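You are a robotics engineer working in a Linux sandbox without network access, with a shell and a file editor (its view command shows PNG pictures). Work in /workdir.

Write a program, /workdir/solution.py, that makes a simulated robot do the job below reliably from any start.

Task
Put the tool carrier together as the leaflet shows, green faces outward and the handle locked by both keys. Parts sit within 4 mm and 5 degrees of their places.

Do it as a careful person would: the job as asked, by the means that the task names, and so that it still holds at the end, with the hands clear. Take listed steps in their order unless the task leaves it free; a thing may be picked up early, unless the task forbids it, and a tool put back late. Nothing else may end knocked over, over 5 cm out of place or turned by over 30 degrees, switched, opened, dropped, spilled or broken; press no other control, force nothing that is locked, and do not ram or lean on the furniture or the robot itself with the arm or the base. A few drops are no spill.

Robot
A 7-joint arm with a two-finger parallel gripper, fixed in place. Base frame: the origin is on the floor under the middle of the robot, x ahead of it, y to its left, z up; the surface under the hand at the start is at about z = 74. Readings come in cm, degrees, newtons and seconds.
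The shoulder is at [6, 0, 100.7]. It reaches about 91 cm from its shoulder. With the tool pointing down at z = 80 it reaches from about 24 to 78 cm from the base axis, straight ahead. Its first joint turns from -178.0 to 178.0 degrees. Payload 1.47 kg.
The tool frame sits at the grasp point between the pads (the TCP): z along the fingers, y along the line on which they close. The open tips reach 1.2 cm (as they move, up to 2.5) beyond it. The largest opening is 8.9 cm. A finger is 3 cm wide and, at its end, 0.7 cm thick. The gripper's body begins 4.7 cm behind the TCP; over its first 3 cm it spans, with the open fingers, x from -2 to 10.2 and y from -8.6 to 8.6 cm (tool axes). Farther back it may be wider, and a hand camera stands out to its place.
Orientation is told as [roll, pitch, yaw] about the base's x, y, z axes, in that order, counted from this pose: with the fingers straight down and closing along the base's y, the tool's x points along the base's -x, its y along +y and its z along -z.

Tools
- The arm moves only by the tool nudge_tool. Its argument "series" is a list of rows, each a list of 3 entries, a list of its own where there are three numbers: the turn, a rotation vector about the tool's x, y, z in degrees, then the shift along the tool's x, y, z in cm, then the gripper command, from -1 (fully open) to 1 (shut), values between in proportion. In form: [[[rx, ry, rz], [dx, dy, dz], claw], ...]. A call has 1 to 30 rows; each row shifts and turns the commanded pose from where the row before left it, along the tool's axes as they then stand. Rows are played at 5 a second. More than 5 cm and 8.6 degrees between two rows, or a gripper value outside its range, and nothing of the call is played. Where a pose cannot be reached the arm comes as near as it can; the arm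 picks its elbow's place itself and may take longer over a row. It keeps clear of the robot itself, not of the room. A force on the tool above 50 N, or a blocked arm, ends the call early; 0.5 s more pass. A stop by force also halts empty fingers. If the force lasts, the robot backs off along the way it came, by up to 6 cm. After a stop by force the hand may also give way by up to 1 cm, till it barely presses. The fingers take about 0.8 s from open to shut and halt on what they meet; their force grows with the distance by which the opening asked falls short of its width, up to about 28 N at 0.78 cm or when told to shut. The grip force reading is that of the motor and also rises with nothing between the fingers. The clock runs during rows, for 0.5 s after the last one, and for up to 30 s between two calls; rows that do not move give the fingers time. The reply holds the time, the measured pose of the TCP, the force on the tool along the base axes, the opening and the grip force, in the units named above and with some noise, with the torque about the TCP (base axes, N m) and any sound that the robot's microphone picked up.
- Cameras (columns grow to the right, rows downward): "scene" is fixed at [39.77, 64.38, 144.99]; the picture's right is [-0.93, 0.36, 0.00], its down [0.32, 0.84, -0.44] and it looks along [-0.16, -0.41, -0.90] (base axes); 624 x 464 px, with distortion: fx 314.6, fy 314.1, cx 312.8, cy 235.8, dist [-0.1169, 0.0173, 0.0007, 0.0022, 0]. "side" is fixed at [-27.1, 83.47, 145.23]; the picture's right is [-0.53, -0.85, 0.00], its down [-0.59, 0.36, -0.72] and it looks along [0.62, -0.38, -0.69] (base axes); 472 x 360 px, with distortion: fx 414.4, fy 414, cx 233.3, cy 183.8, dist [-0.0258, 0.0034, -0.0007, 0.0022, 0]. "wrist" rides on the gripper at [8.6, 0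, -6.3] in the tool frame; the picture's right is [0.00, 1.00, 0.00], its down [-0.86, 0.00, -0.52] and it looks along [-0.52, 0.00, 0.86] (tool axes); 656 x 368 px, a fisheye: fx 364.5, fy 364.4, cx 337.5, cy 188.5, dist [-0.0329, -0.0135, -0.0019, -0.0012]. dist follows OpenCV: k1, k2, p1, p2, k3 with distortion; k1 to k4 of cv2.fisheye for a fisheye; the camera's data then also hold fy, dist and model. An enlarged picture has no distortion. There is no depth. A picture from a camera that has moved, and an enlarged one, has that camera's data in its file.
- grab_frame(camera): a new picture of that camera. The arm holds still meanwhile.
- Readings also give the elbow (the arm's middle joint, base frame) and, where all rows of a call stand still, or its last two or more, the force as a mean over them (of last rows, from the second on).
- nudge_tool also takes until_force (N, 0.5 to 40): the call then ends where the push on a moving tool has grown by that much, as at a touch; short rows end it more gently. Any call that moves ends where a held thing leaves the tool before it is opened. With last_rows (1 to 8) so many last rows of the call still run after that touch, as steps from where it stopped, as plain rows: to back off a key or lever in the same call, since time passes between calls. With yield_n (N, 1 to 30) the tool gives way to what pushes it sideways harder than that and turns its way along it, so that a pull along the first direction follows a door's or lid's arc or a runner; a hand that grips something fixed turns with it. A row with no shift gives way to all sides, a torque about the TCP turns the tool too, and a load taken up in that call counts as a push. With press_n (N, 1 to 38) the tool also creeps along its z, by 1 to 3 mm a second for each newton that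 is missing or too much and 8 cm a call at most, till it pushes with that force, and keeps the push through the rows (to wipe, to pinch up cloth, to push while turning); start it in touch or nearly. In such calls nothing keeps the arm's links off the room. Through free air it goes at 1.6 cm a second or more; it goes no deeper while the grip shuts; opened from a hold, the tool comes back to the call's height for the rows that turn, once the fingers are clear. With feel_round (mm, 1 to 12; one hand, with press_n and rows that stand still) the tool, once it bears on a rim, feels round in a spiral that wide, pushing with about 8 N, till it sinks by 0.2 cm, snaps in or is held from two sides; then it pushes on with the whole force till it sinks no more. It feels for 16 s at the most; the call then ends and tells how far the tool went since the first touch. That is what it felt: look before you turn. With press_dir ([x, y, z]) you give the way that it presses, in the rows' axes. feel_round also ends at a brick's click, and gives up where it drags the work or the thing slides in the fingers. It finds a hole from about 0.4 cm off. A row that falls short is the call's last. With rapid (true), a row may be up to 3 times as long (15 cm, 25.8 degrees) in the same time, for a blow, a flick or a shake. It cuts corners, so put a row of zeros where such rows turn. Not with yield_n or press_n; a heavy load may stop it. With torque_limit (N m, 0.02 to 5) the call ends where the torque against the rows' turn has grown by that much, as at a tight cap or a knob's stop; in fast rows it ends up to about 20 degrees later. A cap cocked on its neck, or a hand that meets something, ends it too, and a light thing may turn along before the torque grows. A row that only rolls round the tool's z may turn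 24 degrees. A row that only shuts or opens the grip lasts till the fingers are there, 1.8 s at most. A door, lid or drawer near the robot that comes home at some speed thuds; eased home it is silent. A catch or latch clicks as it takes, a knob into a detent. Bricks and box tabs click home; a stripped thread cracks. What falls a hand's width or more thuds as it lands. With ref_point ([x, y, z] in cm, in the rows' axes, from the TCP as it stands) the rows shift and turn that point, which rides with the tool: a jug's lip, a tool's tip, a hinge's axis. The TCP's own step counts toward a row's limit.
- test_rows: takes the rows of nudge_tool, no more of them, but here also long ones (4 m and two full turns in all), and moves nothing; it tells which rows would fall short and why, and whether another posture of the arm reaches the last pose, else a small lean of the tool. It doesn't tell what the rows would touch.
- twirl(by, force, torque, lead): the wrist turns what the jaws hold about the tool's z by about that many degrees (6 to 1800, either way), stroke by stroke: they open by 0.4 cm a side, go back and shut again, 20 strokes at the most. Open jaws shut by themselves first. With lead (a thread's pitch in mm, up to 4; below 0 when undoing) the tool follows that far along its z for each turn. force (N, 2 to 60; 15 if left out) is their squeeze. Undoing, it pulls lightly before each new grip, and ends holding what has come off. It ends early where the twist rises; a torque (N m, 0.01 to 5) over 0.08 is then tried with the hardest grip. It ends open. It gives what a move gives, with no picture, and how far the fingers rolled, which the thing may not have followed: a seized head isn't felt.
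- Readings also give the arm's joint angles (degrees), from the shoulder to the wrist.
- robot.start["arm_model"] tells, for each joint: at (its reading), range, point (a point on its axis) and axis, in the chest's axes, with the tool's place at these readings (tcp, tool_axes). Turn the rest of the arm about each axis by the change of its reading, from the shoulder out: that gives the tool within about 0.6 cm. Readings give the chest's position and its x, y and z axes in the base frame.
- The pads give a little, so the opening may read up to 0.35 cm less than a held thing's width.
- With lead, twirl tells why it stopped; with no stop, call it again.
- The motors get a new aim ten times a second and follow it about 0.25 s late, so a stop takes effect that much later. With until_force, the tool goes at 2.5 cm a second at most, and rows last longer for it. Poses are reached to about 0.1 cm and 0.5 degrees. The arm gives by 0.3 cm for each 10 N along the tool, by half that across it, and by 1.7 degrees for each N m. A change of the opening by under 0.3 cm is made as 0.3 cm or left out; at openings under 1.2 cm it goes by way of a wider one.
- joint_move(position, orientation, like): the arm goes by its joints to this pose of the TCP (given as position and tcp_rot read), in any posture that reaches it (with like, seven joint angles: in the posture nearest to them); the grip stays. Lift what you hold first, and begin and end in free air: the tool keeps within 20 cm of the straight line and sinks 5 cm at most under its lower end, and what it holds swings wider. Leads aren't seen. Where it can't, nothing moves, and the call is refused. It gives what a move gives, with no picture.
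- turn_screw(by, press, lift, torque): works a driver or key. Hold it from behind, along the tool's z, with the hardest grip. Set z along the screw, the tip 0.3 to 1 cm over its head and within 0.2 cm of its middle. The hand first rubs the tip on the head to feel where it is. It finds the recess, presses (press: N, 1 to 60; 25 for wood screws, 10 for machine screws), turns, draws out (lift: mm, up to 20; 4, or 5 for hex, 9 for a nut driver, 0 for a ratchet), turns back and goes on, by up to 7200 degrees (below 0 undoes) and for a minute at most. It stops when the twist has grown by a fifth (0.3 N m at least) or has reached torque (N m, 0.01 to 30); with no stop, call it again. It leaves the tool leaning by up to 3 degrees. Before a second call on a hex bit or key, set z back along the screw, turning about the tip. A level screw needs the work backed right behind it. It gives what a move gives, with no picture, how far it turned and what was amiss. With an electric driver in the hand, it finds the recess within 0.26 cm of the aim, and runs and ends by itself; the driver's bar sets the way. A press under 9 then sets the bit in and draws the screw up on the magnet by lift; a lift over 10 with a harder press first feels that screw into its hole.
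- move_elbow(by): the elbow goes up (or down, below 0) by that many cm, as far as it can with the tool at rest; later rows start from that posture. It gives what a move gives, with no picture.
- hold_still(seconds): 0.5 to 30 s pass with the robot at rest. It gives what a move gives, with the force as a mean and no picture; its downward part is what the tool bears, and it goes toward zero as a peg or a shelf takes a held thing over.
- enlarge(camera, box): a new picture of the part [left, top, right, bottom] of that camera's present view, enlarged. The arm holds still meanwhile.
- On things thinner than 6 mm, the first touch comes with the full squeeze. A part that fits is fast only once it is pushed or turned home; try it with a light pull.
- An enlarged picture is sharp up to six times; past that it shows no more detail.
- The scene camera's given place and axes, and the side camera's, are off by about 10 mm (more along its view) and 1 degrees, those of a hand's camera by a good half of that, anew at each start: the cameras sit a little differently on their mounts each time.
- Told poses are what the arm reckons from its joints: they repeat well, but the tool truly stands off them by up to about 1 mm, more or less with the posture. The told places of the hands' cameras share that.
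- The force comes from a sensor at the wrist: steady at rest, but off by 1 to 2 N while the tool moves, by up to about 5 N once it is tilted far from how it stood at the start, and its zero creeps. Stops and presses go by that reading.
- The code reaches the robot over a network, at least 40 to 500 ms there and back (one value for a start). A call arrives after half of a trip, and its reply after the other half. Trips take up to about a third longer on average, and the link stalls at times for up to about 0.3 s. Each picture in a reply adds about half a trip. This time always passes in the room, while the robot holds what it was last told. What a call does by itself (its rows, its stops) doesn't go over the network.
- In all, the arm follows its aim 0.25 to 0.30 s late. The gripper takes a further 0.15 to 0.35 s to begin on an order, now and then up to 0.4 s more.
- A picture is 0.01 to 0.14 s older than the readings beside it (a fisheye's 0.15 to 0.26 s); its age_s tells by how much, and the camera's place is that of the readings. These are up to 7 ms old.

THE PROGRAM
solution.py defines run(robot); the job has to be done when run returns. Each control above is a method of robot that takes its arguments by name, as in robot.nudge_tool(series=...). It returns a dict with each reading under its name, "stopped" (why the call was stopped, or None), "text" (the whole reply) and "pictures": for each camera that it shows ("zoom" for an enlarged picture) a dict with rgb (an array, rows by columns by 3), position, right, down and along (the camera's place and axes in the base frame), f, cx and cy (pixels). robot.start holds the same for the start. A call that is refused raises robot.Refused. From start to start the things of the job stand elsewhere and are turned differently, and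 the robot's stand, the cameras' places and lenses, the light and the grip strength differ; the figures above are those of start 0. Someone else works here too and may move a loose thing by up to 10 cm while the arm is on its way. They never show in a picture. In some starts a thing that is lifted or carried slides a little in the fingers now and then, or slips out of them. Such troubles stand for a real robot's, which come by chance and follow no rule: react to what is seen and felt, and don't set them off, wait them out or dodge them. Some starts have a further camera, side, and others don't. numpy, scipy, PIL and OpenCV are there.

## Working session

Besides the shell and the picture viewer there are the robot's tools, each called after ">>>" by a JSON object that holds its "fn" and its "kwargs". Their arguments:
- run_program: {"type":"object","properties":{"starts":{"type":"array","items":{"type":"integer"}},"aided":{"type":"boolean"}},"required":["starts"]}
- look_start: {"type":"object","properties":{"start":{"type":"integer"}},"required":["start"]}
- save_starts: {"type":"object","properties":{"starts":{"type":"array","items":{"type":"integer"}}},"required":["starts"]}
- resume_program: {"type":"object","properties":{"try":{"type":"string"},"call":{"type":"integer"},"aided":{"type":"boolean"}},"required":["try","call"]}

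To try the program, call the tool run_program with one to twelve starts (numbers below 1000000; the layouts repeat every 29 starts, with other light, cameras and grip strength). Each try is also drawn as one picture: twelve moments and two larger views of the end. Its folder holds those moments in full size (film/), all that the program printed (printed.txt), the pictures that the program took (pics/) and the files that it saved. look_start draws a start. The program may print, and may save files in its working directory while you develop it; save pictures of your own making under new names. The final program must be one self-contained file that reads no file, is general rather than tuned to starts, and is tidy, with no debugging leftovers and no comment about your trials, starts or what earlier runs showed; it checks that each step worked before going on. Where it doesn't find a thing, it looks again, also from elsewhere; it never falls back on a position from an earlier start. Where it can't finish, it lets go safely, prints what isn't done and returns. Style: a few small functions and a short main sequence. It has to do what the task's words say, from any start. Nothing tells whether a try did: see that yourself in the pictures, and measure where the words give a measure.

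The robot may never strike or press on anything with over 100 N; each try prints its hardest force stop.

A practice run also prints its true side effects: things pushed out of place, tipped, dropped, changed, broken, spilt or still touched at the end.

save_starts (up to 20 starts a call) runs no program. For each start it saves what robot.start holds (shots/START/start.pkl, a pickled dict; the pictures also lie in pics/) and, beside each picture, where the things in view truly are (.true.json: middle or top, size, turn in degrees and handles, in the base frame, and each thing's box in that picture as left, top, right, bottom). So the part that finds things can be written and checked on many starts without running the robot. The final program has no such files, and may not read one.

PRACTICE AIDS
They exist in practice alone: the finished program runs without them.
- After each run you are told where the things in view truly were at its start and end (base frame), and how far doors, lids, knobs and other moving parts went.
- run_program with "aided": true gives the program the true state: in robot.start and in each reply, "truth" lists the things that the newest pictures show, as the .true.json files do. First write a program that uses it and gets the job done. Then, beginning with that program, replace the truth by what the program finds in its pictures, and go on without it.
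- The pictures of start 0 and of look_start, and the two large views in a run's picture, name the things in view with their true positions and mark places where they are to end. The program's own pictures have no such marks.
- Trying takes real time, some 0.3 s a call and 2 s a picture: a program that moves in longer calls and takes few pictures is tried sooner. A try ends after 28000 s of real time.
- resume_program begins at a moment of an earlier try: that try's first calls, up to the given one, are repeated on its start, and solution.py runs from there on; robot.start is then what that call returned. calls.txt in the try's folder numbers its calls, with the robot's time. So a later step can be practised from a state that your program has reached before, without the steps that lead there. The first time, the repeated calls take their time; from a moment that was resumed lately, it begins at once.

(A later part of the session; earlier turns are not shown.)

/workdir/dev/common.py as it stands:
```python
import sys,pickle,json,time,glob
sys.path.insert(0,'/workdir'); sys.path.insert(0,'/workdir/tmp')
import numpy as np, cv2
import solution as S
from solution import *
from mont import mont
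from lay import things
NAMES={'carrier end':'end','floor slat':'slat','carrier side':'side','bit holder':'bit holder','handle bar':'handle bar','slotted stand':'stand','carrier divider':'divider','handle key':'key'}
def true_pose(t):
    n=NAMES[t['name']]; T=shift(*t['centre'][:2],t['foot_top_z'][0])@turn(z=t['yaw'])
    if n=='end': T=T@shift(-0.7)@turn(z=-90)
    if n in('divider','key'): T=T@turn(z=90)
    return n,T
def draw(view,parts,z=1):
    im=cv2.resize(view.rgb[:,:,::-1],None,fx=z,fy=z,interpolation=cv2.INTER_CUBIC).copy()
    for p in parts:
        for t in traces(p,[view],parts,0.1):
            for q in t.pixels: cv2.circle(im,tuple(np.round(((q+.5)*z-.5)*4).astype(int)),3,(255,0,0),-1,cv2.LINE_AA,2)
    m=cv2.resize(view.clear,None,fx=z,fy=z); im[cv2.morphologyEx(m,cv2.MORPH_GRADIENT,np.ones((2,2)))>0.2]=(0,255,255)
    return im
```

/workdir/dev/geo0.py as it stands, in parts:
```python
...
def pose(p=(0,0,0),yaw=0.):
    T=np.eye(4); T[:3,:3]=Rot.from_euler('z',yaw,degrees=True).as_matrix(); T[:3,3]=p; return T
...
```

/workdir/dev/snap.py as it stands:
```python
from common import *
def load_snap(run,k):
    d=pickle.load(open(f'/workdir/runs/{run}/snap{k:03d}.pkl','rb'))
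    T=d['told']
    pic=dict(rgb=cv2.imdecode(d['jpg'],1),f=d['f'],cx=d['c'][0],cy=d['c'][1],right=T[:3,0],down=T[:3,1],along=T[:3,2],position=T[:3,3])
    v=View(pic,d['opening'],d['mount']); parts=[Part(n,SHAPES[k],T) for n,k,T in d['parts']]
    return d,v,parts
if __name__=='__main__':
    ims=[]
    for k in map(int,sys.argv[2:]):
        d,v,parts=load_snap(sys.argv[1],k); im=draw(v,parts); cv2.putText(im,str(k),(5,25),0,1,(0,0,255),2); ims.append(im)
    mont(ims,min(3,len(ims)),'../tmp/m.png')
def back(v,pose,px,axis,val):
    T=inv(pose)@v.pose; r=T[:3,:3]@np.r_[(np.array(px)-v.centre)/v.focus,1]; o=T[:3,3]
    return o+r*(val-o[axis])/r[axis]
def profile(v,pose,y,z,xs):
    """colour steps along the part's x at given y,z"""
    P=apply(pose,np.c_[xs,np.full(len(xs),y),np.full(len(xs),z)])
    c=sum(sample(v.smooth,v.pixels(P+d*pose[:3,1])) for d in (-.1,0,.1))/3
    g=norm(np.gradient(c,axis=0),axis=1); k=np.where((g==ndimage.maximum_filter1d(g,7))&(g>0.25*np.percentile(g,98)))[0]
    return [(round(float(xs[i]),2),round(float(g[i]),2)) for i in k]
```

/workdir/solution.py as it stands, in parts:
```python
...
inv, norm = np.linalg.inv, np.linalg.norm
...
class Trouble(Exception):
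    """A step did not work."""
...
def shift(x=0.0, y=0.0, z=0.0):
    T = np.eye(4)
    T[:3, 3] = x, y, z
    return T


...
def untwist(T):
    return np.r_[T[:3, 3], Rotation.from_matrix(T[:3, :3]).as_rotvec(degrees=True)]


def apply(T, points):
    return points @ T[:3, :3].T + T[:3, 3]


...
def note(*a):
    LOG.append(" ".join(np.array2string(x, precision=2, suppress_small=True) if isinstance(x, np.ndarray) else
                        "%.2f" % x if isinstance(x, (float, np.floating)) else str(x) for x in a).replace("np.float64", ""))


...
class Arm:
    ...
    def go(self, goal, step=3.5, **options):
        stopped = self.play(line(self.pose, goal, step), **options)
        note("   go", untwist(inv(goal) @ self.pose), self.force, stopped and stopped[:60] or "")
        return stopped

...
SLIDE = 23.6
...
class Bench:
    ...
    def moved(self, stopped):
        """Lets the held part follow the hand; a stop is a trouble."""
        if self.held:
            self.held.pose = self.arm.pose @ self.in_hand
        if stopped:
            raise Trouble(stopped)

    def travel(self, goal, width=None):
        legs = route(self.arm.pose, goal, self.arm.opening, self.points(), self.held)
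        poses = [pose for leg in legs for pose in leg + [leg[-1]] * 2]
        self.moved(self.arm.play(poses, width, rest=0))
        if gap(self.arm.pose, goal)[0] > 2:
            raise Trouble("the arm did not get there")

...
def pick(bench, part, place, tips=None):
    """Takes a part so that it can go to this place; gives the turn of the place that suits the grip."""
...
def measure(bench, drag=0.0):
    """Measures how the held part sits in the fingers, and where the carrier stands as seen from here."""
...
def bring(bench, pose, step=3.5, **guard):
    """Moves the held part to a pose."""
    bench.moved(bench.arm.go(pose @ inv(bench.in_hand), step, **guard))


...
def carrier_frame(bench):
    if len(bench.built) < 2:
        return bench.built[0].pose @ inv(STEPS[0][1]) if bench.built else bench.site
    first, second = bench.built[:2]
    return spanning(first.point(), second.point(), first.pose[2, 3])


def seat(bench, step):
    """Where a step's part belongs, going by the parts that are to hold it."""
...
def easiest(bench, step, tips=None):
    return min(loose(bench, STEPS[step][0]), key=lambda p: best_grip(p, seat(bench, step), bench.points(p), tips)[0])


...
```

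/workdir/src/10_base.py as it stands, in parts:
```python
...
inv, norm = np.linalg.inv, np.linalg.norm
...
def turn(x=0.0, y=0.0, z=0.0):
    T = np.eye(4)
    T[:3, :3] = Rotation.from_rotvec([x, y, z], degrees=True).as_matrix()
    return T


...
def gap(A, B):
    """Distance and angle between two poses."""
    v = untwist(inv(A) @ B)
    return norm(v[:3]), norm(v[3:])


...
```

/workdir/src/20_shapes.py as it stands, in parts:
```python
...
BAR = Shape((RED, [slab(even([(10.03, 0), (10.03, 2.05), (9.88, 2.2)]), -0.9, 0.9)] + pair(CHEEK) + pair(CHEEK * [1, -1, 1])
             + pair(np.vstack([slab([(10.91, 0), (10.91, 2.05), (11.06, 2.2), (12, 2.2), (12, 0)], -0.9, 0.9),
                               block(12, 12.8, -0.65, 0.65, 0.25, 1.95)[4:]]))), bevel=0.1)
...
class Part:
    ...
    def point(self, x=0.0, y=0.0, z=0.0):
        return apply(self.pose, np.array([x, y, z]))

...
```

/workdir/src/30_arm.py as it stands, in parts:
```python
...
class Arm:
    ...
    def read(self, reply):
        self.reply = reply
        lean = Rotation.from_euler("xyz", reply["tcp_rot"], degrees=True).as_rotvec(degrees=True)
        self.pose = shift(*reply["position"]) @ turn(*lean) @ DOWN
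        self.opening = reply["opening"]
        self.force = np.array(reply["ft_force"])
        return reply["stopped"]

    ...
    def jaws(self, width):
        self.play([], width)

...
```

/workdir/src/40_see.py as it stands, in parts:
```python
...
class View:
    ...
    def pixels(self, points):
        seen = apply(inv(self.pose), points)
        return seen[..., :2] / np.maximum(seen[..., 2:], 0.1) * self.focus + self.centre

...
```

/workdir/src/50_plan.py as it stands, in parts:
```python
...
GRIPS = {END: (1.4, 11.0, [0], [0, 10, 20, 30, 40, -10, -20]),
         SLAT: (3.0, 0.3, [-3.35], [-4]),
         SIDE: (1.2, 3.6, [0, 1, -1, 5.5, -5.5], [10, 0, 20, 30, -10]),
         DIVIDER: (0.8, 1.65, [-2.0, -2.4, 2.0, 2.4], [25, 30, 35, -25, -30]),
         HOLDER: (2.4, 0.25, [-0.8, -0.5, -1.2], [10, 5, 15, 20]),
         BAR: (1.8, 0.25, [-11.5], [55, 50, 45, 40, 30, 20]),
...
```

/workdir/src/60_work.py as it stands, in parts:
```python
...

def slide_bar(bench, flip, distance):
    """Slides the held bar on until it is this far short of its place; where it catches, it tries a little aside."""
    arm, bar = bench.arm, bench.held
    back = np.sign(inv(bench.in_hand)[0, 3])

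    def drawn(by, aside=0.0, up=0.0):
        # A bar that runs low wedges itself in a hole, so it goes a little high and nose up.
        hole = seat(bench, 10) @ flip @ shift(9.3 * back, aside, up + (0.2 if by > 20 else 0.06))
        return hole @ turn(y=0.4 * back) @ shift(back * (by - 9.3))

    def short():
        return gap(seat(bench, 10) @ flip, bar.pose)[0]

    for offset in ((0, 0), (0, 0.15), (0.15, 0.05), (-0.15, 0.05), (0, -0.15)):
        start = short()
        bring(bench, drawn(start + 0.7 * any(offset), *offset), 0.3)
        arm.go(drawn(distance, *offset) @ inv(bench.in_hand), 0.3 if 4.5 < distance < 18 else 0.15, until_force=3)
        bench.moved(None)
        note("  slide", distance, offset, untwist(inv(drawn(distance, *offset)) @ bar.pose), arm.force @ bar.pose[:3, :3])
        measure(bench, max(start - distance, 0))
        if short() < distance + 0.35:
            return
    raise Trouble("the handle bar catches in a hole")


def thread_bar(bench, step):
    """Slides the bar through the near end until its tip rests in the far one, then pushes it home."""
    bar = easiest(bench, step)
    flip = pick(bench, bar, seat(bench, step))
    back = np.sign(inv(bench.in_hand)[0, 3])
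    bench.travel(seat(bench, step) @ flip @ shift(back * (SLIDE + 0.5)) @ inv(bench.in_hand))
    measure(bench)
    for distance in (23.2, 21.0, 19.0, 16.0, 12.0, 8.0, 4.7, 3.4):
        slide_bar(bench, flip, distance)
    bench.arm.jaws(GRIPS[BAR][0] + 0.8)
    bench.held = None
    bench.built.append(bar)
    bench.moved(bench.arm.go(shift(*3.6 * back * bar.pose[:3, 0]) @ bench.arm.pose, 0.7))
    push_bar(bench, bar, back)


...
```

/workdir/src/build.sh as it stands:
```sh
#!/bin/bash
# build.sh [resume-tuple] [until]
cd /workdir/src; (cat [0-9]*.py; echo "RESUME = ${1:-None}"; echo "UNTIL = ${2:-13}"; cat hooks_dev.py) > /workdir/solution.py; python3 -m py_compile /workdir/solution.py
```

View /workdir/tmp/m.png

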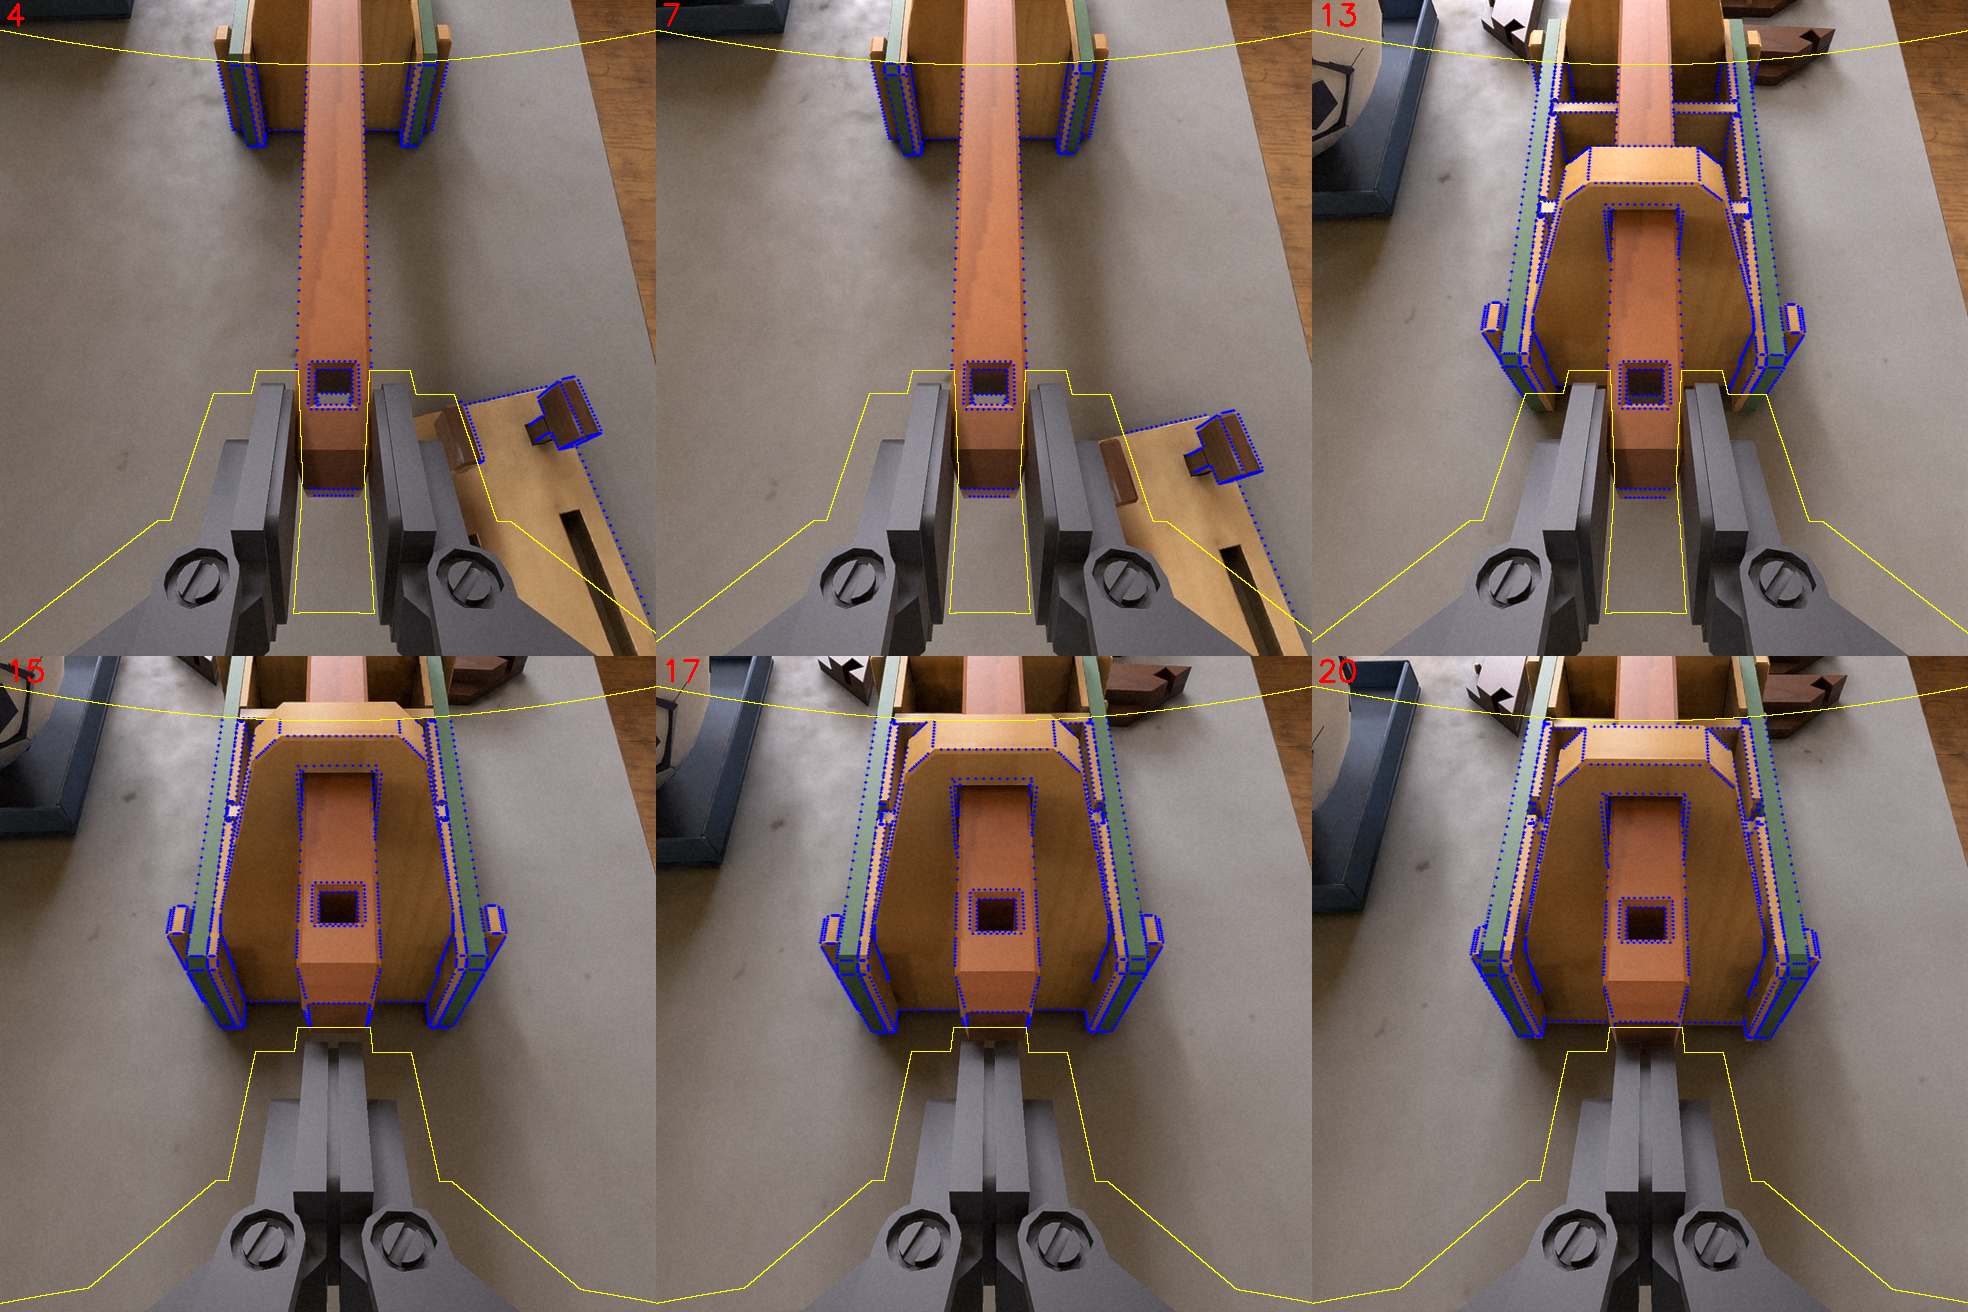

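```bash
cd /workdir/dev; cat > t_key.py <<'EOF'
from snap import *
def cut(run,k,x,y,w=110,z=7):
    d,v,parts=load_snap(run,k); return cv2.resize(v.rgb[y-w//2:y+w//2,x-w//2:x+w//2,::-1],None,fx=z,fy=z,interpolation=cv2.INTER_CUBIC)
d,v,parts=load_snap('021_start0',1); b=[p for p in parts if p.shape is BAR][0]
px=[v.pixels(b.point(s*12,0,1.5)) for s in(-1,1)]; print(px)
p=min(px,key=lambda p:norm(p-327)).astype(int)
cv2.imwrite('../tmp/m.png',np.hstack([cut('021_start0',1,*p),cut('021_start0',15,338,318)]))
EOF
python3 t_key.py
```

```text
[array([335.35943226, 490.63463938]), array([336.19088853,  42.86873922])]
```

View /workdir/tmp/m.png

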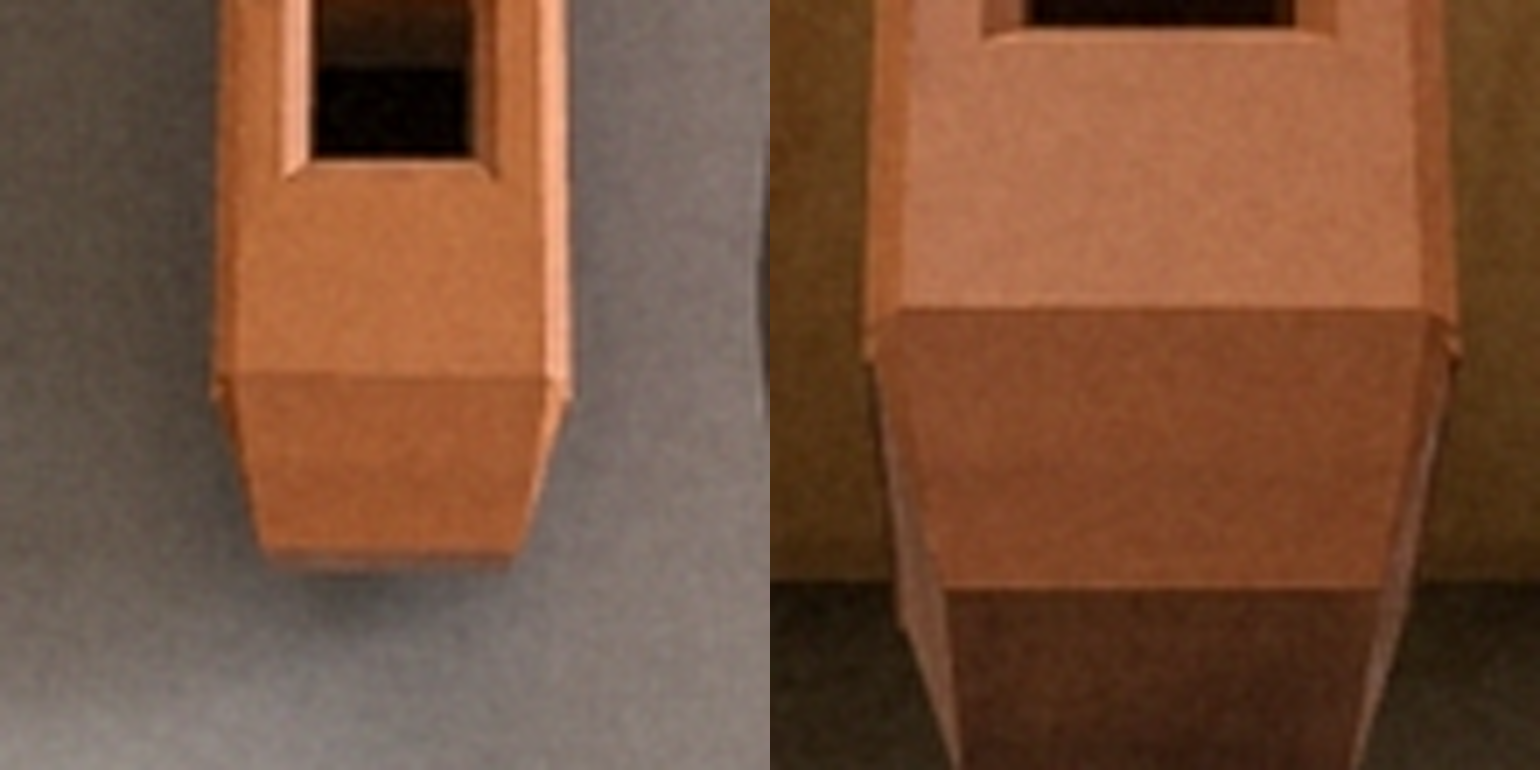

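```bash
cd /workdir/src; cat > hooks_bar.py <<'EOF'

def do_step(bench, step):
    part = easiest(bench, step)
    flip = pick(bench, part, seat(bench, step))
    back = np.sign(inv(bench.in_hand)[0, 3])
    def drawn(distance, dy=0, dz=0):
        return seat(bench, step) @ flip @ shift(back * distance, dy, dz)
    def tip():
        return apply(inv(drawn(0)), part.point(-back * 12))
    bench.travel(drawn(SLIDE + 1) @ inv(bench.in_hand))
    measure(bench); measure(bench)
    total = 0
    for dy, dz in [(0, 0), (0, .1), (0, -.1), (.1, 0), (-.1, 0), (0, 0), (.1, .1), (-.1, .1), (0, .2), (0, .05), (.05, 0), (-.05, .05), (0, 0), (0, .1), (.2, 0), (-.2, 0), (0, -.05), (0, .15)]:
        bring(bench, drawn(23.0, dy, dz)); measure(bench)
        bring(bench, drawn(22.4, dy, dz), 0.15)
        t0 = tip(); c0 = carrier_frame(bench)
        bench.arm.go(drawn(21.4, dy, dz) @ inv(bench.in_hand), 0.12); bench.moved(None)
        t1 = tip(); f = bench.arm.force @ part.pose[:3, :3]
        measure(bench)
        b = [t for t in bench.arm.robot.truth if t['name'] == 'handle bar'][0]
        drag = untwist(inv(c0) @ carrier_frame(bench))[0]
        note("EXP", dy, dz, t0[1:], t1[1:], tip()[1:], b['foot_top_z'], "drag", drag, f)
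        bring(bench, drawn(23.3, dy, dz), 0.5); measure(bench)
        total += abs(drag)
        if total > 4: break
    raise Trouble('done')
EOF
./build.sh "('018_start0',10)"; cat hooks_bar.py >> ../solution.py
```

```text
(no output)
```

>>> {"fn": "resume_program", "kwargs": {"try": "018_start0", "call": 282, "aided": true}}

```text
start 0: the program ran to its end; ended at 911 s after 121 calls; force stops 0; side effects: tt handle is still touched; picture: runs/022_start0/film.png
truly, at the start (base frame, cm): carrier end middle [33.3, 57.9, 81.5], turned -47.0 degrees; carrier end middle [57.6, 35.9, 81.5], turned -138.0 degrees; floor slat middle [47.7, 54.7, 74.7], turned 54.0 degrees; floor slat middle [51.4, 45.2, 74.7], turned 48.0 degrees; floor slat middle [51.0, 17.9, 74.7], turned -40.0 degrees; carrier side middle [31.4, 69.1, 77.2], turned 61.0 degrees; carrier divider middle [21.4, 45.0, 76.4], turned 61.0 degrees; handle key middle [29.1, 40.8, 77.3], turned 61.0 degrees; carrier side middle [19.4, 67.8, 77.2], turned -127.0 degrees; carrier divider middle [23.8, 49.2, 76.4], turned 61.0 degrees; handle key middle [31.5, 45.0, 77.3], turned 61.0 degrees; bit holder middle [38.1, 34.5, 74.8], turned -141.0 degrees; handle bar middle [16.9, 76.4, 75.1], turned 50.0 degrees; slotted stand middle [24.7, 46.0, 74.9], turned -29.0 degrees
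truly, at the end (base frame, cm): carrier end middle [67.7, 19.2, 81.5], turned 139.0 degrees; carrier end middle [54.8, 30.6, 81.5], turned -41.0 degrees; floor slat middle [63.3, 27.2, 75.9], turned -41.0 degrees; floor slat middle [59.3, 22.6, 75.9], turned -41.0 degrees; floor slat middle [61.3, 24.9, 75.9], turned 139.0 degrees; carrier side middle [64.7, 28.8, 77.2], turned 139.0 degrees; carrier divider middle [63.8, 22.6, 78.5], turned 139.0 degrees; handle key middle [29.1, 40.8, 77.3], turned 60.0 degrees; carrier side middle [57.8, 20.9, 77.2], turned -41.0 degrees; carrier divider middle [58.7, 27.1, 78.5], turned 138.0 degrees; handle key middle [31.5, 45.0, 77.3], turned 60.0 degrees; bit holder middle [61.2, 24.9, 80.0], turned -41.0 degrees; handle bar middle [43.8, 40.1, 86.7], turned -41.0 degrees; slotted stand middle [24.8, 46.1, 74.9], turned -30.0 degrees; carrier leaflet middle [59.5, 76.2, 87.3], turned -47.0 degrees
 step); save(bench, step + 1)
    ~~~~~~~^^^^^^^^^^^^^
  File "solution.py", line 1428, in do_step
    raise Trouble('done')
<run_path>.Trouble: done
```

```bash
cd /workdir; grep -E "EXP" runs/022_start0/log.txt | cut -c1-170
```

```text
EXP 0 0 [-0.08 -0.08] [-0.06 -0.03] [ 0.01 -0.04] [85.7, 88.0] drag -0.39 [-2.49 -0.38 -1.  ]
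EXP 0 0.10 [0.04 0.1 ] [-0.05  0.12] [-0.01  0.03] [85.8, 88.0] drag -0.35 [-2.51 -0.51 -1.  ]
EXP 0 -0.10 [-0.04  0.02] [-0.05  0.05] [-0.02 -0.03] [85.6, 87.9] drag -0.33 [-2.5  -0.2  -0.69]
EXP 0.10 0 [ 0.15 -0.13] [ 0.23 -0.05] [ 0.13 -0.1 ] [85.7, 87.9] drag -0.32 [-2.57 -0.38 -1.51]
EXP -0.10 0 [-0.04  0.03] [-0.08  0.08] [-0.05 -0.  ] [85.7, 88.0] drag -0.36 [-2.58 -0.42 -0.9 ]
EXP 0 0 [-0.15 -0.03] [-0.12  0.06] [-0.06  0.05] [85.7, 88.0] drag -0.36 [-2.85 -0.26 -1.3 ]
EXP 0.10 0.10 [0.09 0.06] [0.11 0.17] [0.09 0.07] [85.8, 88.0] drag -0.36 [-2.59 -0.53 -1.8 ]
EXP -0.10 0.10 [-0.01  0.07] [0.04 0.1 ] [0.06 0.04] [85.7, 87.9] drag -0.02 [-0.38 -0.47 -1.8 ]
EXP 0 0.20 [-0.    0.22] [0.03 0.22] [0.01 0.04] [85.7, 88.0] drag -0.00 [-0.1  -0.35 -1.7 ]
EXP 0 0.05 [-0.02  0.09] [-0.    0.08] [ 0.01 -0.04] [85.6, 87.9] drag -0.02 [ 0.12 -0.29 -1.8 ]
EXP 0.05 0 [-0.01  0.07] [0.06 0.1 ] [ 0.06 -0.02] [85.7, 87.9] drag -0.01 [ 0.05 -0.36 -1.9 ]
EXP -0.05 0.05 [-0.07  0.02] [-0.    0.13] [-0.    0.06] [85.7, 88.0] drag -0.33 [-1.99 -0.03 -1.7 ]
EXP 0 0 [0.03 0.08] [-0.09  0.13] [-0.02  0.07] [85.7, 88.0] drag -0.49 [-2.51 -0.49 -1.39]
EXP 0 0.10 [0.05 0.12] [-0.03  0.16] [-0.03  0.02] [85.7, 87.9] drag -0.02 [ 0.03 -0.5  -2.  ]
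EXP 0.20 0 [0.14 0.1 ] [0.23 0.18] [0.11 0.08] [85.6, 88.0] drag -0.52 [-2.95 -0.57 -1.28]
EXP -0.20 0 [-0.14 -0.02] [-0.24  0.15] [-0.1   0.07] [85.7, 88.0] drag -0.46 [-2.71 -0.27 -1.69]
```

```bash
cd /workdir/src; python3 - <<'EOF'
s=open('60_work.py').read()
a=s.index('def slide_bar('); b=s.index('def do_step(')
s=s[:a]+'''def slide_bar(bench, flip, distance):
    """Slides the held bar on until it is this far short of its place; where it catches, it tries a little aside."""
    arm, bar = bench.arm, bench.held
    back = np.sign(inv(bench.in_hand)[0, 3])
    entering = abs(distance % 18.6 - 3.4) < 1.3

    def home():
        return seat(bench, 10) @ flip

    def advance(short, aside, step, **options):
        # A tip that runs low wedges itself in a hole, while one that runs high is pressed down and slips in.
        place = home() @ shift(back * short) @ shift(11.5 * back) @ turn(y=0.4 * back * entering) @ shift(-11.5 * back)
        tool = place @ inv(bench.in_hand)
        if gap(tool, arm.pose)[1] < 0.45:
            lead = np.array([-12.0 * back if entering else back * (9.3 - short), 0, 0])
            tool = shift(*apply(place @ shift(y=aside), lead) - apply(bar.pose, lead)) @ arm.pose
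        arm.go(tool, step, **options)
        bench.moved(None)

    start = gap(home(), bar.pose)[0]
    for aside in (0, 0.07, -0.07, 0.14, -0.14, 0.04, -0.04, 0.1, -0.1, 0.2, -0.2, 0):
        if entering or aside:
            advance(start + 0.3, aside, 0.3)
        advance(start, aside, 0.3, rest=3)
        free = arm.force
        t0 = apply(inv(home()), bar.point(-12 * back))
        advance(distance, aside, 0.12 if entering else 0.3, rest=3, until_force=5)
        resistance = back * (arm.force - free) @ bar.pose[:3, 0]
        note("  slide", distance, aside, t0, apply(inv(home()), bar.point(-12 * back)), untwist(inv(home()) @ bar.pose), resistance)
        measure(bench, abs(start - distance))
        if resistance < 1.3 and gap(home(), bar.pose)[0] < distance + 0.25:
            return
        start = gap(home(), bar.pose)[0] + 0.8
    raise Trouble("the handle bar catches in a hole")


def thread_bar(bench, step):
    """Slides the bar through both ends, held by its tail."""
    bar = easiest(bench, step)
    flip = pick(bench, bar, seat(bench, step))
    back = np.sign(inv(bench.in_hand)[0, 3])
    bench.travel(seat(bench, step) @ flip @ shift(back * SLIDE) @ inv(bench.in_hand))
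    measure(bench)
    for distance in (22.5, 21.5, 19.0, 16.0, 12.0, 8.0, 4.8, 3.9, 2.9, 1.0, 0.0):
        slide_bar(bench, flip, distance)
    bench.arm.jaws(GRIPS[BAR][0] + 0.8)
    bench.held = None
    bench.built.append(bar)
    bench.moved(bench.arm.go(bench.arm.pose @ shift(z=-5), 1.0))


'''+s[b:]
open('60_work.py','w').write(s)
EOF
./build.sh "('018_start0',10)"
```

```text
(no output)
```

>>> {"fn": "resume_program", "kwargs": {"try": "018_start0", "call": 282, "aided": true}}

```text
start 0: the program ran to its end; ended at 936 s after 95 calls; force stops 0; side effects: tt key0 is still touched; picture: runs/023_start0/film.png
truly, at the start (base frame, cm): carrier end middle [33.3, 57.9, 81.5], turned -47.0 degrees; carrier end middle [57.6, 35.9, 81.5], turned -138.0 degrees; floor slat middle [47.7, 54.7, 74.7], turned 54.0 degrees; floor slat middle [51.4, 45.2, 74.7], turned 48.0 degrees; floor slat middle [51.0, 17.9, 74.7], turned -40.0 degrees; carrier side middle [31.4, 69.1, 77.2], turned 61.0 degrees; carrier divider middle [21.4, 45.0, 76.4], turned 61.0 degrees; handle key middle [29.1, 40.8, 77.3], turned 61.0 degrees; carrier side middle [19.4, 67.8, 77.2], turned -127.0 degrees; carrier divider middle [23.8, 49.2, 76.4], turned 61.0 degrees; handle key middle [31.5, 45.0, 77.3], turned 61.0 degrees; bit holder middle [38.1, 34.5, 74.8], turned -141.0 degrees; handle bar middle [16.9, 76.4, 75.1], turned 50.0 degrees; slotted stand middle [24.7, 46.0, 74.9], turned -29.0 degrees
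truly, at the end (base frame, cm): carrier end middle [65.5, 21.0, 81.5], turned 137.0 degrees; carrier end middle [52.8, 32.6, 81.5], turned -43.0 degrees; floor slat middle [61.2, 29.1, 75.9], turned -43.0 degrees; floor slat middle [57.1, 24.6, 75.9], turned -42.0 degrees; floor slat middle [59.1, 26.9, 75.9], turned 138.0 degrees; carrier side middle [62.7, 30.7, 77.2], turned 137.0 degrees; carrier divider middle [61.6, 24.5, 78.5], turned 138.0 degrees; handle key middle [67.3, 19.9, 90.6], turned 138.0 degrees; carrier side middle [55.6, 22.9, 77.2], turned -43.0 degrees; carrier divider middle [56.6, 29.1, 78.5], turned 137.0 degrees; handle key middle [31.5, 45.0, 77.3], turned 60.0 degrees; bit holder middle [59.1, 26.8, 80.0], turned -43.0 degrees; handle bar middle [59.2, 26.7, 86.8], turned -43.0 degrees; walnut rail middle [68.0, 12.1, 74.9], turned 44.0 degrees; walnut rail middle [73.7, 6.5, 74.9], turned 46.0 degrees; soccer ball middle [81.6, 39.3, 84.2], turned -51.0 degrees
~~~^^^^^^^^^^^^^
  File "solution.py", line 1264, in drop_in
    raise Trouble(f"the {name} did not go in")
<run_path>.Trouble: the key did not go in
```

```bash
cd /workdir; grep -vE "^   go|refit|truth" runs/023_start0/log.txt | cut -c1-150
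```

```text
pick handle bar 1.13 [-13.57   0.     2.97] 55.00 2.70 0 [ 88.12  66.13  76.99 -38.4  -34.16 -43.11]
  sight handle bar 0.87 [-0.05 -0.05  0.    0.   -0.   -0.06] #1
  grip 1.80 [-0.8  1.2 -0.5] [ 0.07 -0.03 -0.02  0.08 -0.1   0.15]
  measure 0.78 [-0.04 -0.06 -0.01  0.01 -0.28 -0.01] carrier [ 0.02  0.04 -0.    0.    0.    0.11] #2
  slide 22.50 0 [-11.61   0.01   0.2 ] [-10.53  -0.01   0.16] [-22.53   0.01   0.09   0.17  -0.32  -0.05] 0.36
  measure 0.78 [-0.01 -0.01 -0.    0.   -0.08 -0.  ] carrier [-0.03 -0.04 -0.01  0.    0.    0.11] #3
  slide 21.50 0 [-10.6   -0.     0.14] [-9.51 -0.02  0.14] [-21.51  -0.     0.07   0.17  -0.34  -0.06] -0.16
  measure 0.78 [ 0.01 -0.02 -0.    0.01 -0.3  -0.  ] carrier [-0.01 -0.04 -0.01 -0.    0.    0.04] #4
  slide 19.00 0 [-9.53 -0.03  0.03] [-7.03 -0.08 -0.06] [-19.03  -0.06  -0.07   0.17  -0.05  -0.09] 0.36
  measure 0.79 [-0.    0.   -0.    0.   -0.13 -0.  ] carrier [-0.01  0.04 -0.02 -0.    0.    0.03] #5
  slide 16.00 0 [-7.07  0.    0.  ] [-3.97  0.    0.04] [-15.97   0.05   0.07   0.17   0.18  -0.22] 0.12
  measure 0.78 [ 0.01  0.02 -0.    0.   -0.12 -0.  ] carrier [ 0.    0.02 -0.02 -0.    0.   -0.11] #6
  slide 12.00 0 [-3.97 -0.01  0.06] [ 0.07 -0.07 -0.01] [-11.93  -0.03   0.03   0.11   0.2   -0.18] 0.07
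  measure 0.76 [ 0.01 -0.02 -0.    0.03 -0.1  -0.02] carrier [-0.02  0.   -0.   -0.   -0.   -0.12] #7
  slide 8.00 0 [ 0.03  0.01 -0.05] [ 3.96  0.   -0.06] [-8.04  0.01  0.01  0.11  0.3  -0.04] 0.00
  measure 0.74 [ 0.    0.02 -0.   -0.   -0.2  -0.  ] carrier [ 0.    0.04 -0.01  0.01 -0.   -0.1 ] #8
  slide 4.80 0 [3.97 0.1  0.08] [ 7.23  0.03 -0.02] [-4.77  0.   -0.02 -0.11 -0.    0.14] -0.01
  measure 0.74 [ 0.02  0.    0.    0.   -0.06 -0.  ] carrier [-0.01 -0.02  0.01  0.01  0.02  0.  ] #9
  slide 3.90 0 [7.22 0.02 0.18] [8.11 0.   0.13] [-3.89 -0.02  0.06  0.05 -0.34  0.09] 0.23
  measure 0.69 [ 0.01  0.01 -0.   -0.    0.02  0.  ] carrier [ 0.    0.05  0.02  0.01  0.01 -0.02] #10
  slide 2.90 0 [8.17 0.04 0.15] [ 9.06 -0.04  0.21] [-2.94 -0.08  0.13  0.05 -0.36  0.2 ] 1.99
  measure 0.69 [ 0.01 -0.01  0.    0.01 -0.19 -0.01] carrier [-0.15  0.04  0.06 -0.    0.02  0.28] #11
  slide 2.90 0.07 [8.13 0.03 0.2 ] [9.01 0.16 0.23] [-2.99  0.2   0.17  0.05 -0.27 -0.17] 1.56
  measure 0.72 [-0.    0.01 -0.   -0.01 -0.56  0.01] carrier [-0.31 -0.08 -0.03  0.01 -0.03 -0.38] #12
  slide 2.90 -0.07 [7.85 0.02 0.26] [ 9.   -0.    0.29] [-3.   -0.08  0.16  0.11 -0.61  0.38] 1.64
  measure 0.69 [-0.01 -0.03 -0.    0.   -0.43 -0.  ] carrier [-0.06 -0.   -0.03 -0.01 -0.04  0.15] #13
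  slide 2.90 0.14 [8.07 0.11 0.09] [9.   0.18 0.18] [-3.    0.21  0.16 -0.   -0.08 -0.13] 2.00
  measure 0.72 [-0.    0.02 -0.   -0.03 -0.33  0.02] carrier [-0.22 -0.09  0.04 -0.    0.01 -0.43] #14
   STOP 336 stopped in row 13: the force on the tool changed by as much 
  slide 2.90 -0.14 [ 8.   -0.11  0.24] [ 8.85 -0.08  0.19] [-3.15 -0.16  0.05 -0.06 -0.65  0.38] 1.10
  measure 0.70 [-0.02 -0.02 -0.   -0.   -0.22  0.  ] carrier [-0.08  0.07 -0.01 -0.01  0.02  0.4 ] #15
  slide 2.90 0.04 [7.93 0.02 0.16] [9.1  0.09 0.21] [-2.9   0.13  0.12 -0.06 -0.43 -0.22] 1.32
  measure 0.71 [ 0.04  0.    0.   -0.02 -0.04  0.01] carrier [-0.15 -0.06  0.09 -0.   -0.   -0.38] #16
  slide 2.90 -0.04 [ 8.16 -0.04  0.14] [ 9.09 -0.05  0.2 ] [-2.91 -0.08  0.12 -0.06 -0.38  0.14] -0.08
  measure 0.72 [-0.01 -0.   -0.    0.   -0.61 -0.  ] carrier [ 0.09  0.02 -0.11 -0.01  0.01  0.11] #17
  slide 1.00 0 [ 9.16 -0.06  0.02] [11.03  0.03 -0.1 ] [-0.97  0.03 -0.06 -0.06  0.22  0.03] -0.14
  measure 0.74 [-0.01  0.01 -0.   -0.    0.1   0.  ] carrier [-0.02  0.01 -0.01 -0.    0.02  0.03] #18
  slide 0.00 0 [10.99  0.03 -0.06] [11.99  0.04 -0.05] [-0.01  0.04 -0.02 -0.06  0.12 -0.01] -0.37
  measure 0.70 [-0.02  0.01 -0.   -0.01 -0.16  0.01] carrier [ 0.02 -0.    0.01  0.    0.02 -0.02] #19
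  inspect end 0.87 moved [ 0.01  0.04  0.02  0.03 -0.03 -0.01] off [ 0.   -0.01  0.   -0.04 -0.11  0.16]
  inspect end 0.85 moved [-0.01 -0.03  0.03 -0.02  0.03  0.02] off [ 0.   -0.01 -0.01 -0.08  0.13 -0.01]
  inspect slat 0.54 moved [-0.03  0.02  0.03  0.02 -0.   -0.01] off [-0.12 -0.01  0.04 -1.82  0.06  0.1 ]
  inspect slat 0.68 moved [-0.    0.03  0.03  0.02 -0.   -0.04] off [-0.11  0.03  0.04 -0.44 -0.26 -0.04]
  inspect slat 0.35 moved [ 0.01  0.08  0.02  0.02 -0.   -0.16] off [ 0.1  -0.21  0.   -1.14 -0.06  0.03]
  inspect side 0.93 moved [ 0.02 -0.04  0.03 -0.12  0.   -0.02] off [-0.    0.05  0.    0.57  0.06  0.01]
  inspect side 0.87 moved [-0.01  0.04  0.05  0.01 -0.01  0.05] off [ 0.03  0.02 -0.01  0.23 -0.04  0.02]
  inspect divider 0.76 moved [ 0.02  0.02  0.01  0.02 -0.03  0.07] off [ 0.04  0.04 -0.04 -0.    0.04  0.03]
  inspect divider 0.75 moved [ 0.01  0.01  0.02  0.02 -0.02  0.01] off [ 0.05  0.04 -0.05  0.04 -0.01 -0.01]
  inspect bit holder 0.61 moved [ 0.02 -0.01  0.04  0.03  0.01 -0.08] off [ 0.    0.04  0.02  0.1   0.1  -0.13]
  inspect handle bar 0.86 moved [ 0.09  0.01  0.07 -0.05 -0.05  0.  ] off [-0.11 -0.01 -0.04  0.11 -0.23  0.01] #20
== state 11 call 357 cpu 7
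pick key 0.92 [0.   0.   7.01] 0.00 1.70 0 [60.42 46.93 81.52 90.18 -0.   -0.  ]
  sight key 0.71 [-0.01  0.04 -0.02  0.01 -0.03 -0.35] #21
  grip 0.81 [ 0.6 -0.6 -0.8] [ 0.01 -0.02 -0.01  0.21 -0.07  0.04]
  measure 0.57 [-0.05 -0.04 -0.01  0.01  0.   -0.  ] carrier [-0.   -0.01  0.    0.01 -0.01  0.08] #22
  measure 0.65 [ 0.42  0.01  1.11 -0.    0.85  0.  ] carrier [-0.    0.01 -0.01  0.01 -0.    0.04] #23
   STOP 372 stopped in row 14: the force on the tool changed by as much 
  lower [ 0.06  0.07  2.12  0.19  0.02 -0.03] [ 1.1 -0.2  0.3]
  wriggle [ 0.02  0.03  2.1   0.09 -0.18 -0.03] [-0.2 -0.4  3.9]
   STOP 374 stopped in row 4: the force on the tool changed by as much a
  lower [ 0.03  0.04  2.11 -0.01 -0.28  0.07] [ 0.3 -0.2  0.5]
  wriggle [ 0.   -0.03  2.09 -0.01 -0.58 -0.03] [0.2 0.2 4. ]
   STOP 376 stopped in row 3: the force on the tool changed by as much a
  lower [-0.01 -0.04  2.1   0.09 -0.38  0.07] [0.2 0.3 0.7]
  measure 0.67 [  0.77  -0.04   0.35   0.01 -11.24  -0.  ] carrier [-0.02 -0.02  0.03  0.02 -0.01 -0.03] #24
Traceback (most recent call last):
  File "solution.py", line 1382, in run
    do_step(bench, step); save(bench, step + 1)
    ~~~~~~~^^^^^^^^^^^^^
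  File "solution.py", line 1331, in do_step
    drop_in(bench, step)
    ~~~~~~~^^^^^^^^^^^^^
  File "solution.py", line 1264, in drop_in
    raise Trouble(f"the {name} did not go in")
<run_path>.Trouble: the key did not go in
```

```bash
cd /workdir; grep -A14 "^pick key" runs/023_start0/log.txt | cut -c1-150 | tail -9;grep "refit key" runs/023_start0/log.txt; cd dev; cat > zoom.py <<'EOF'
from snap import *
# zoom.py run x y w k...
run=sys.argv[1]; x,y,w=map(int,sys.argv[2:5]); z=max(1,round(600/w)); A=[];B=[]
for k in map(int,sys.argv[5:]):
    d,v,parts=load_snap(run,k); s=np.s_[(y-w//2)*z:(y+w//2)*z,(x-w//2)*z:(x+w//2)*z]
    A.append(draw(v,parts,z)[s]); B.append(draw(v,[],z)[s])
cv2.imwrite('../tmp/m.png',np.vstack([np.hstack(A),np.hstack(B)]))
EOF
python3 zoom.py 023_start0 335 440 200 22 23 24
```

```text
   refit key 83.17 93.81 [ 0.67  0.03  0.66 -0.   -2.99  0.  ]
   refit end 2226.58 2226.58 [ 0.  0. -0. -0.  0.  0.]
  measure 0.57 [-0.05 -0.04 -0.01  0.01  0.   -0.  ] carrier [-0.   -0.01  0.    0.01 -0.01  0.08] #22
   truth handle key [-0.08 -0.06 -0.31] tilt 1 z [-0.6  -0.01]
   go [-0.05  0.08 -0.01  0.21  0.07 -0.01] [ 0.5 -0.2 -0.4] 
   go [ 0.01  0.02  0.02  0.21  0.07 -0.01] [ 0.5 -0.1 -0.6] 
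   refit key 86.05 111.85 [ 0.42  0.03  1.11 -0.01  0.83  0.  ]
   refit end 1756.92 1757.59 [ 0.  0.  0. -0. -0.  0.]
  measure 0.65 [ 0.42  0.01  1.11 -0.    0.85  0.  ] carrier [-0.    0.01 -0.01  0.01 -0.    0.04] #23
   refit key 83.17 93.81 [ 0.67  0.03  0.66 -0.   -2.99  0.  ]
   refit key 86.05 111.85 [ 0.42  0.03  1.11 -0.01  0.83  0.  ]
   refit key 86.58 113.63 [  0.9   -0.06   0.39   0.01 -11.19  -0.01]
```

View /workdir/tmp/m.png

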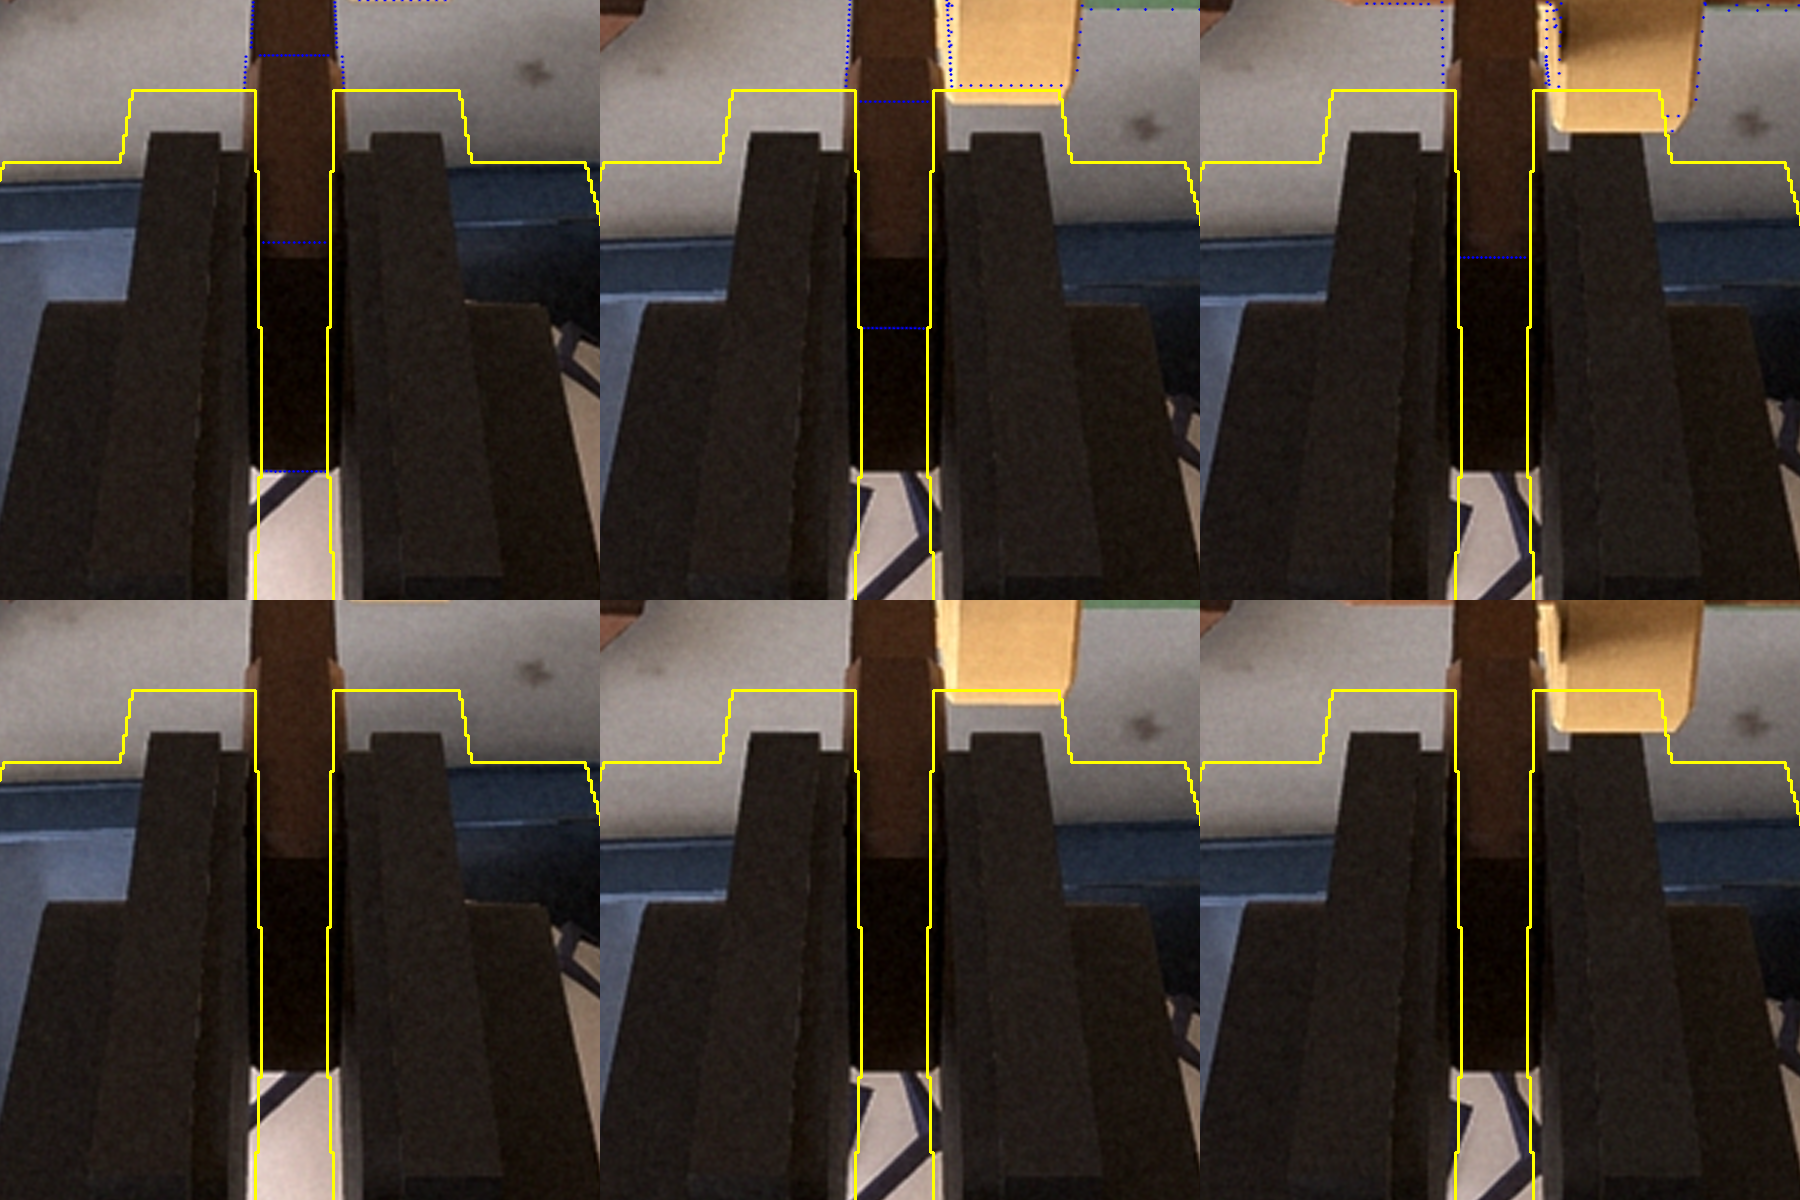

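```bash
cd /workdir/dev; python3 zoom.py 023_start0 335 310 150 22 23 24
```

```text
(no output)
```

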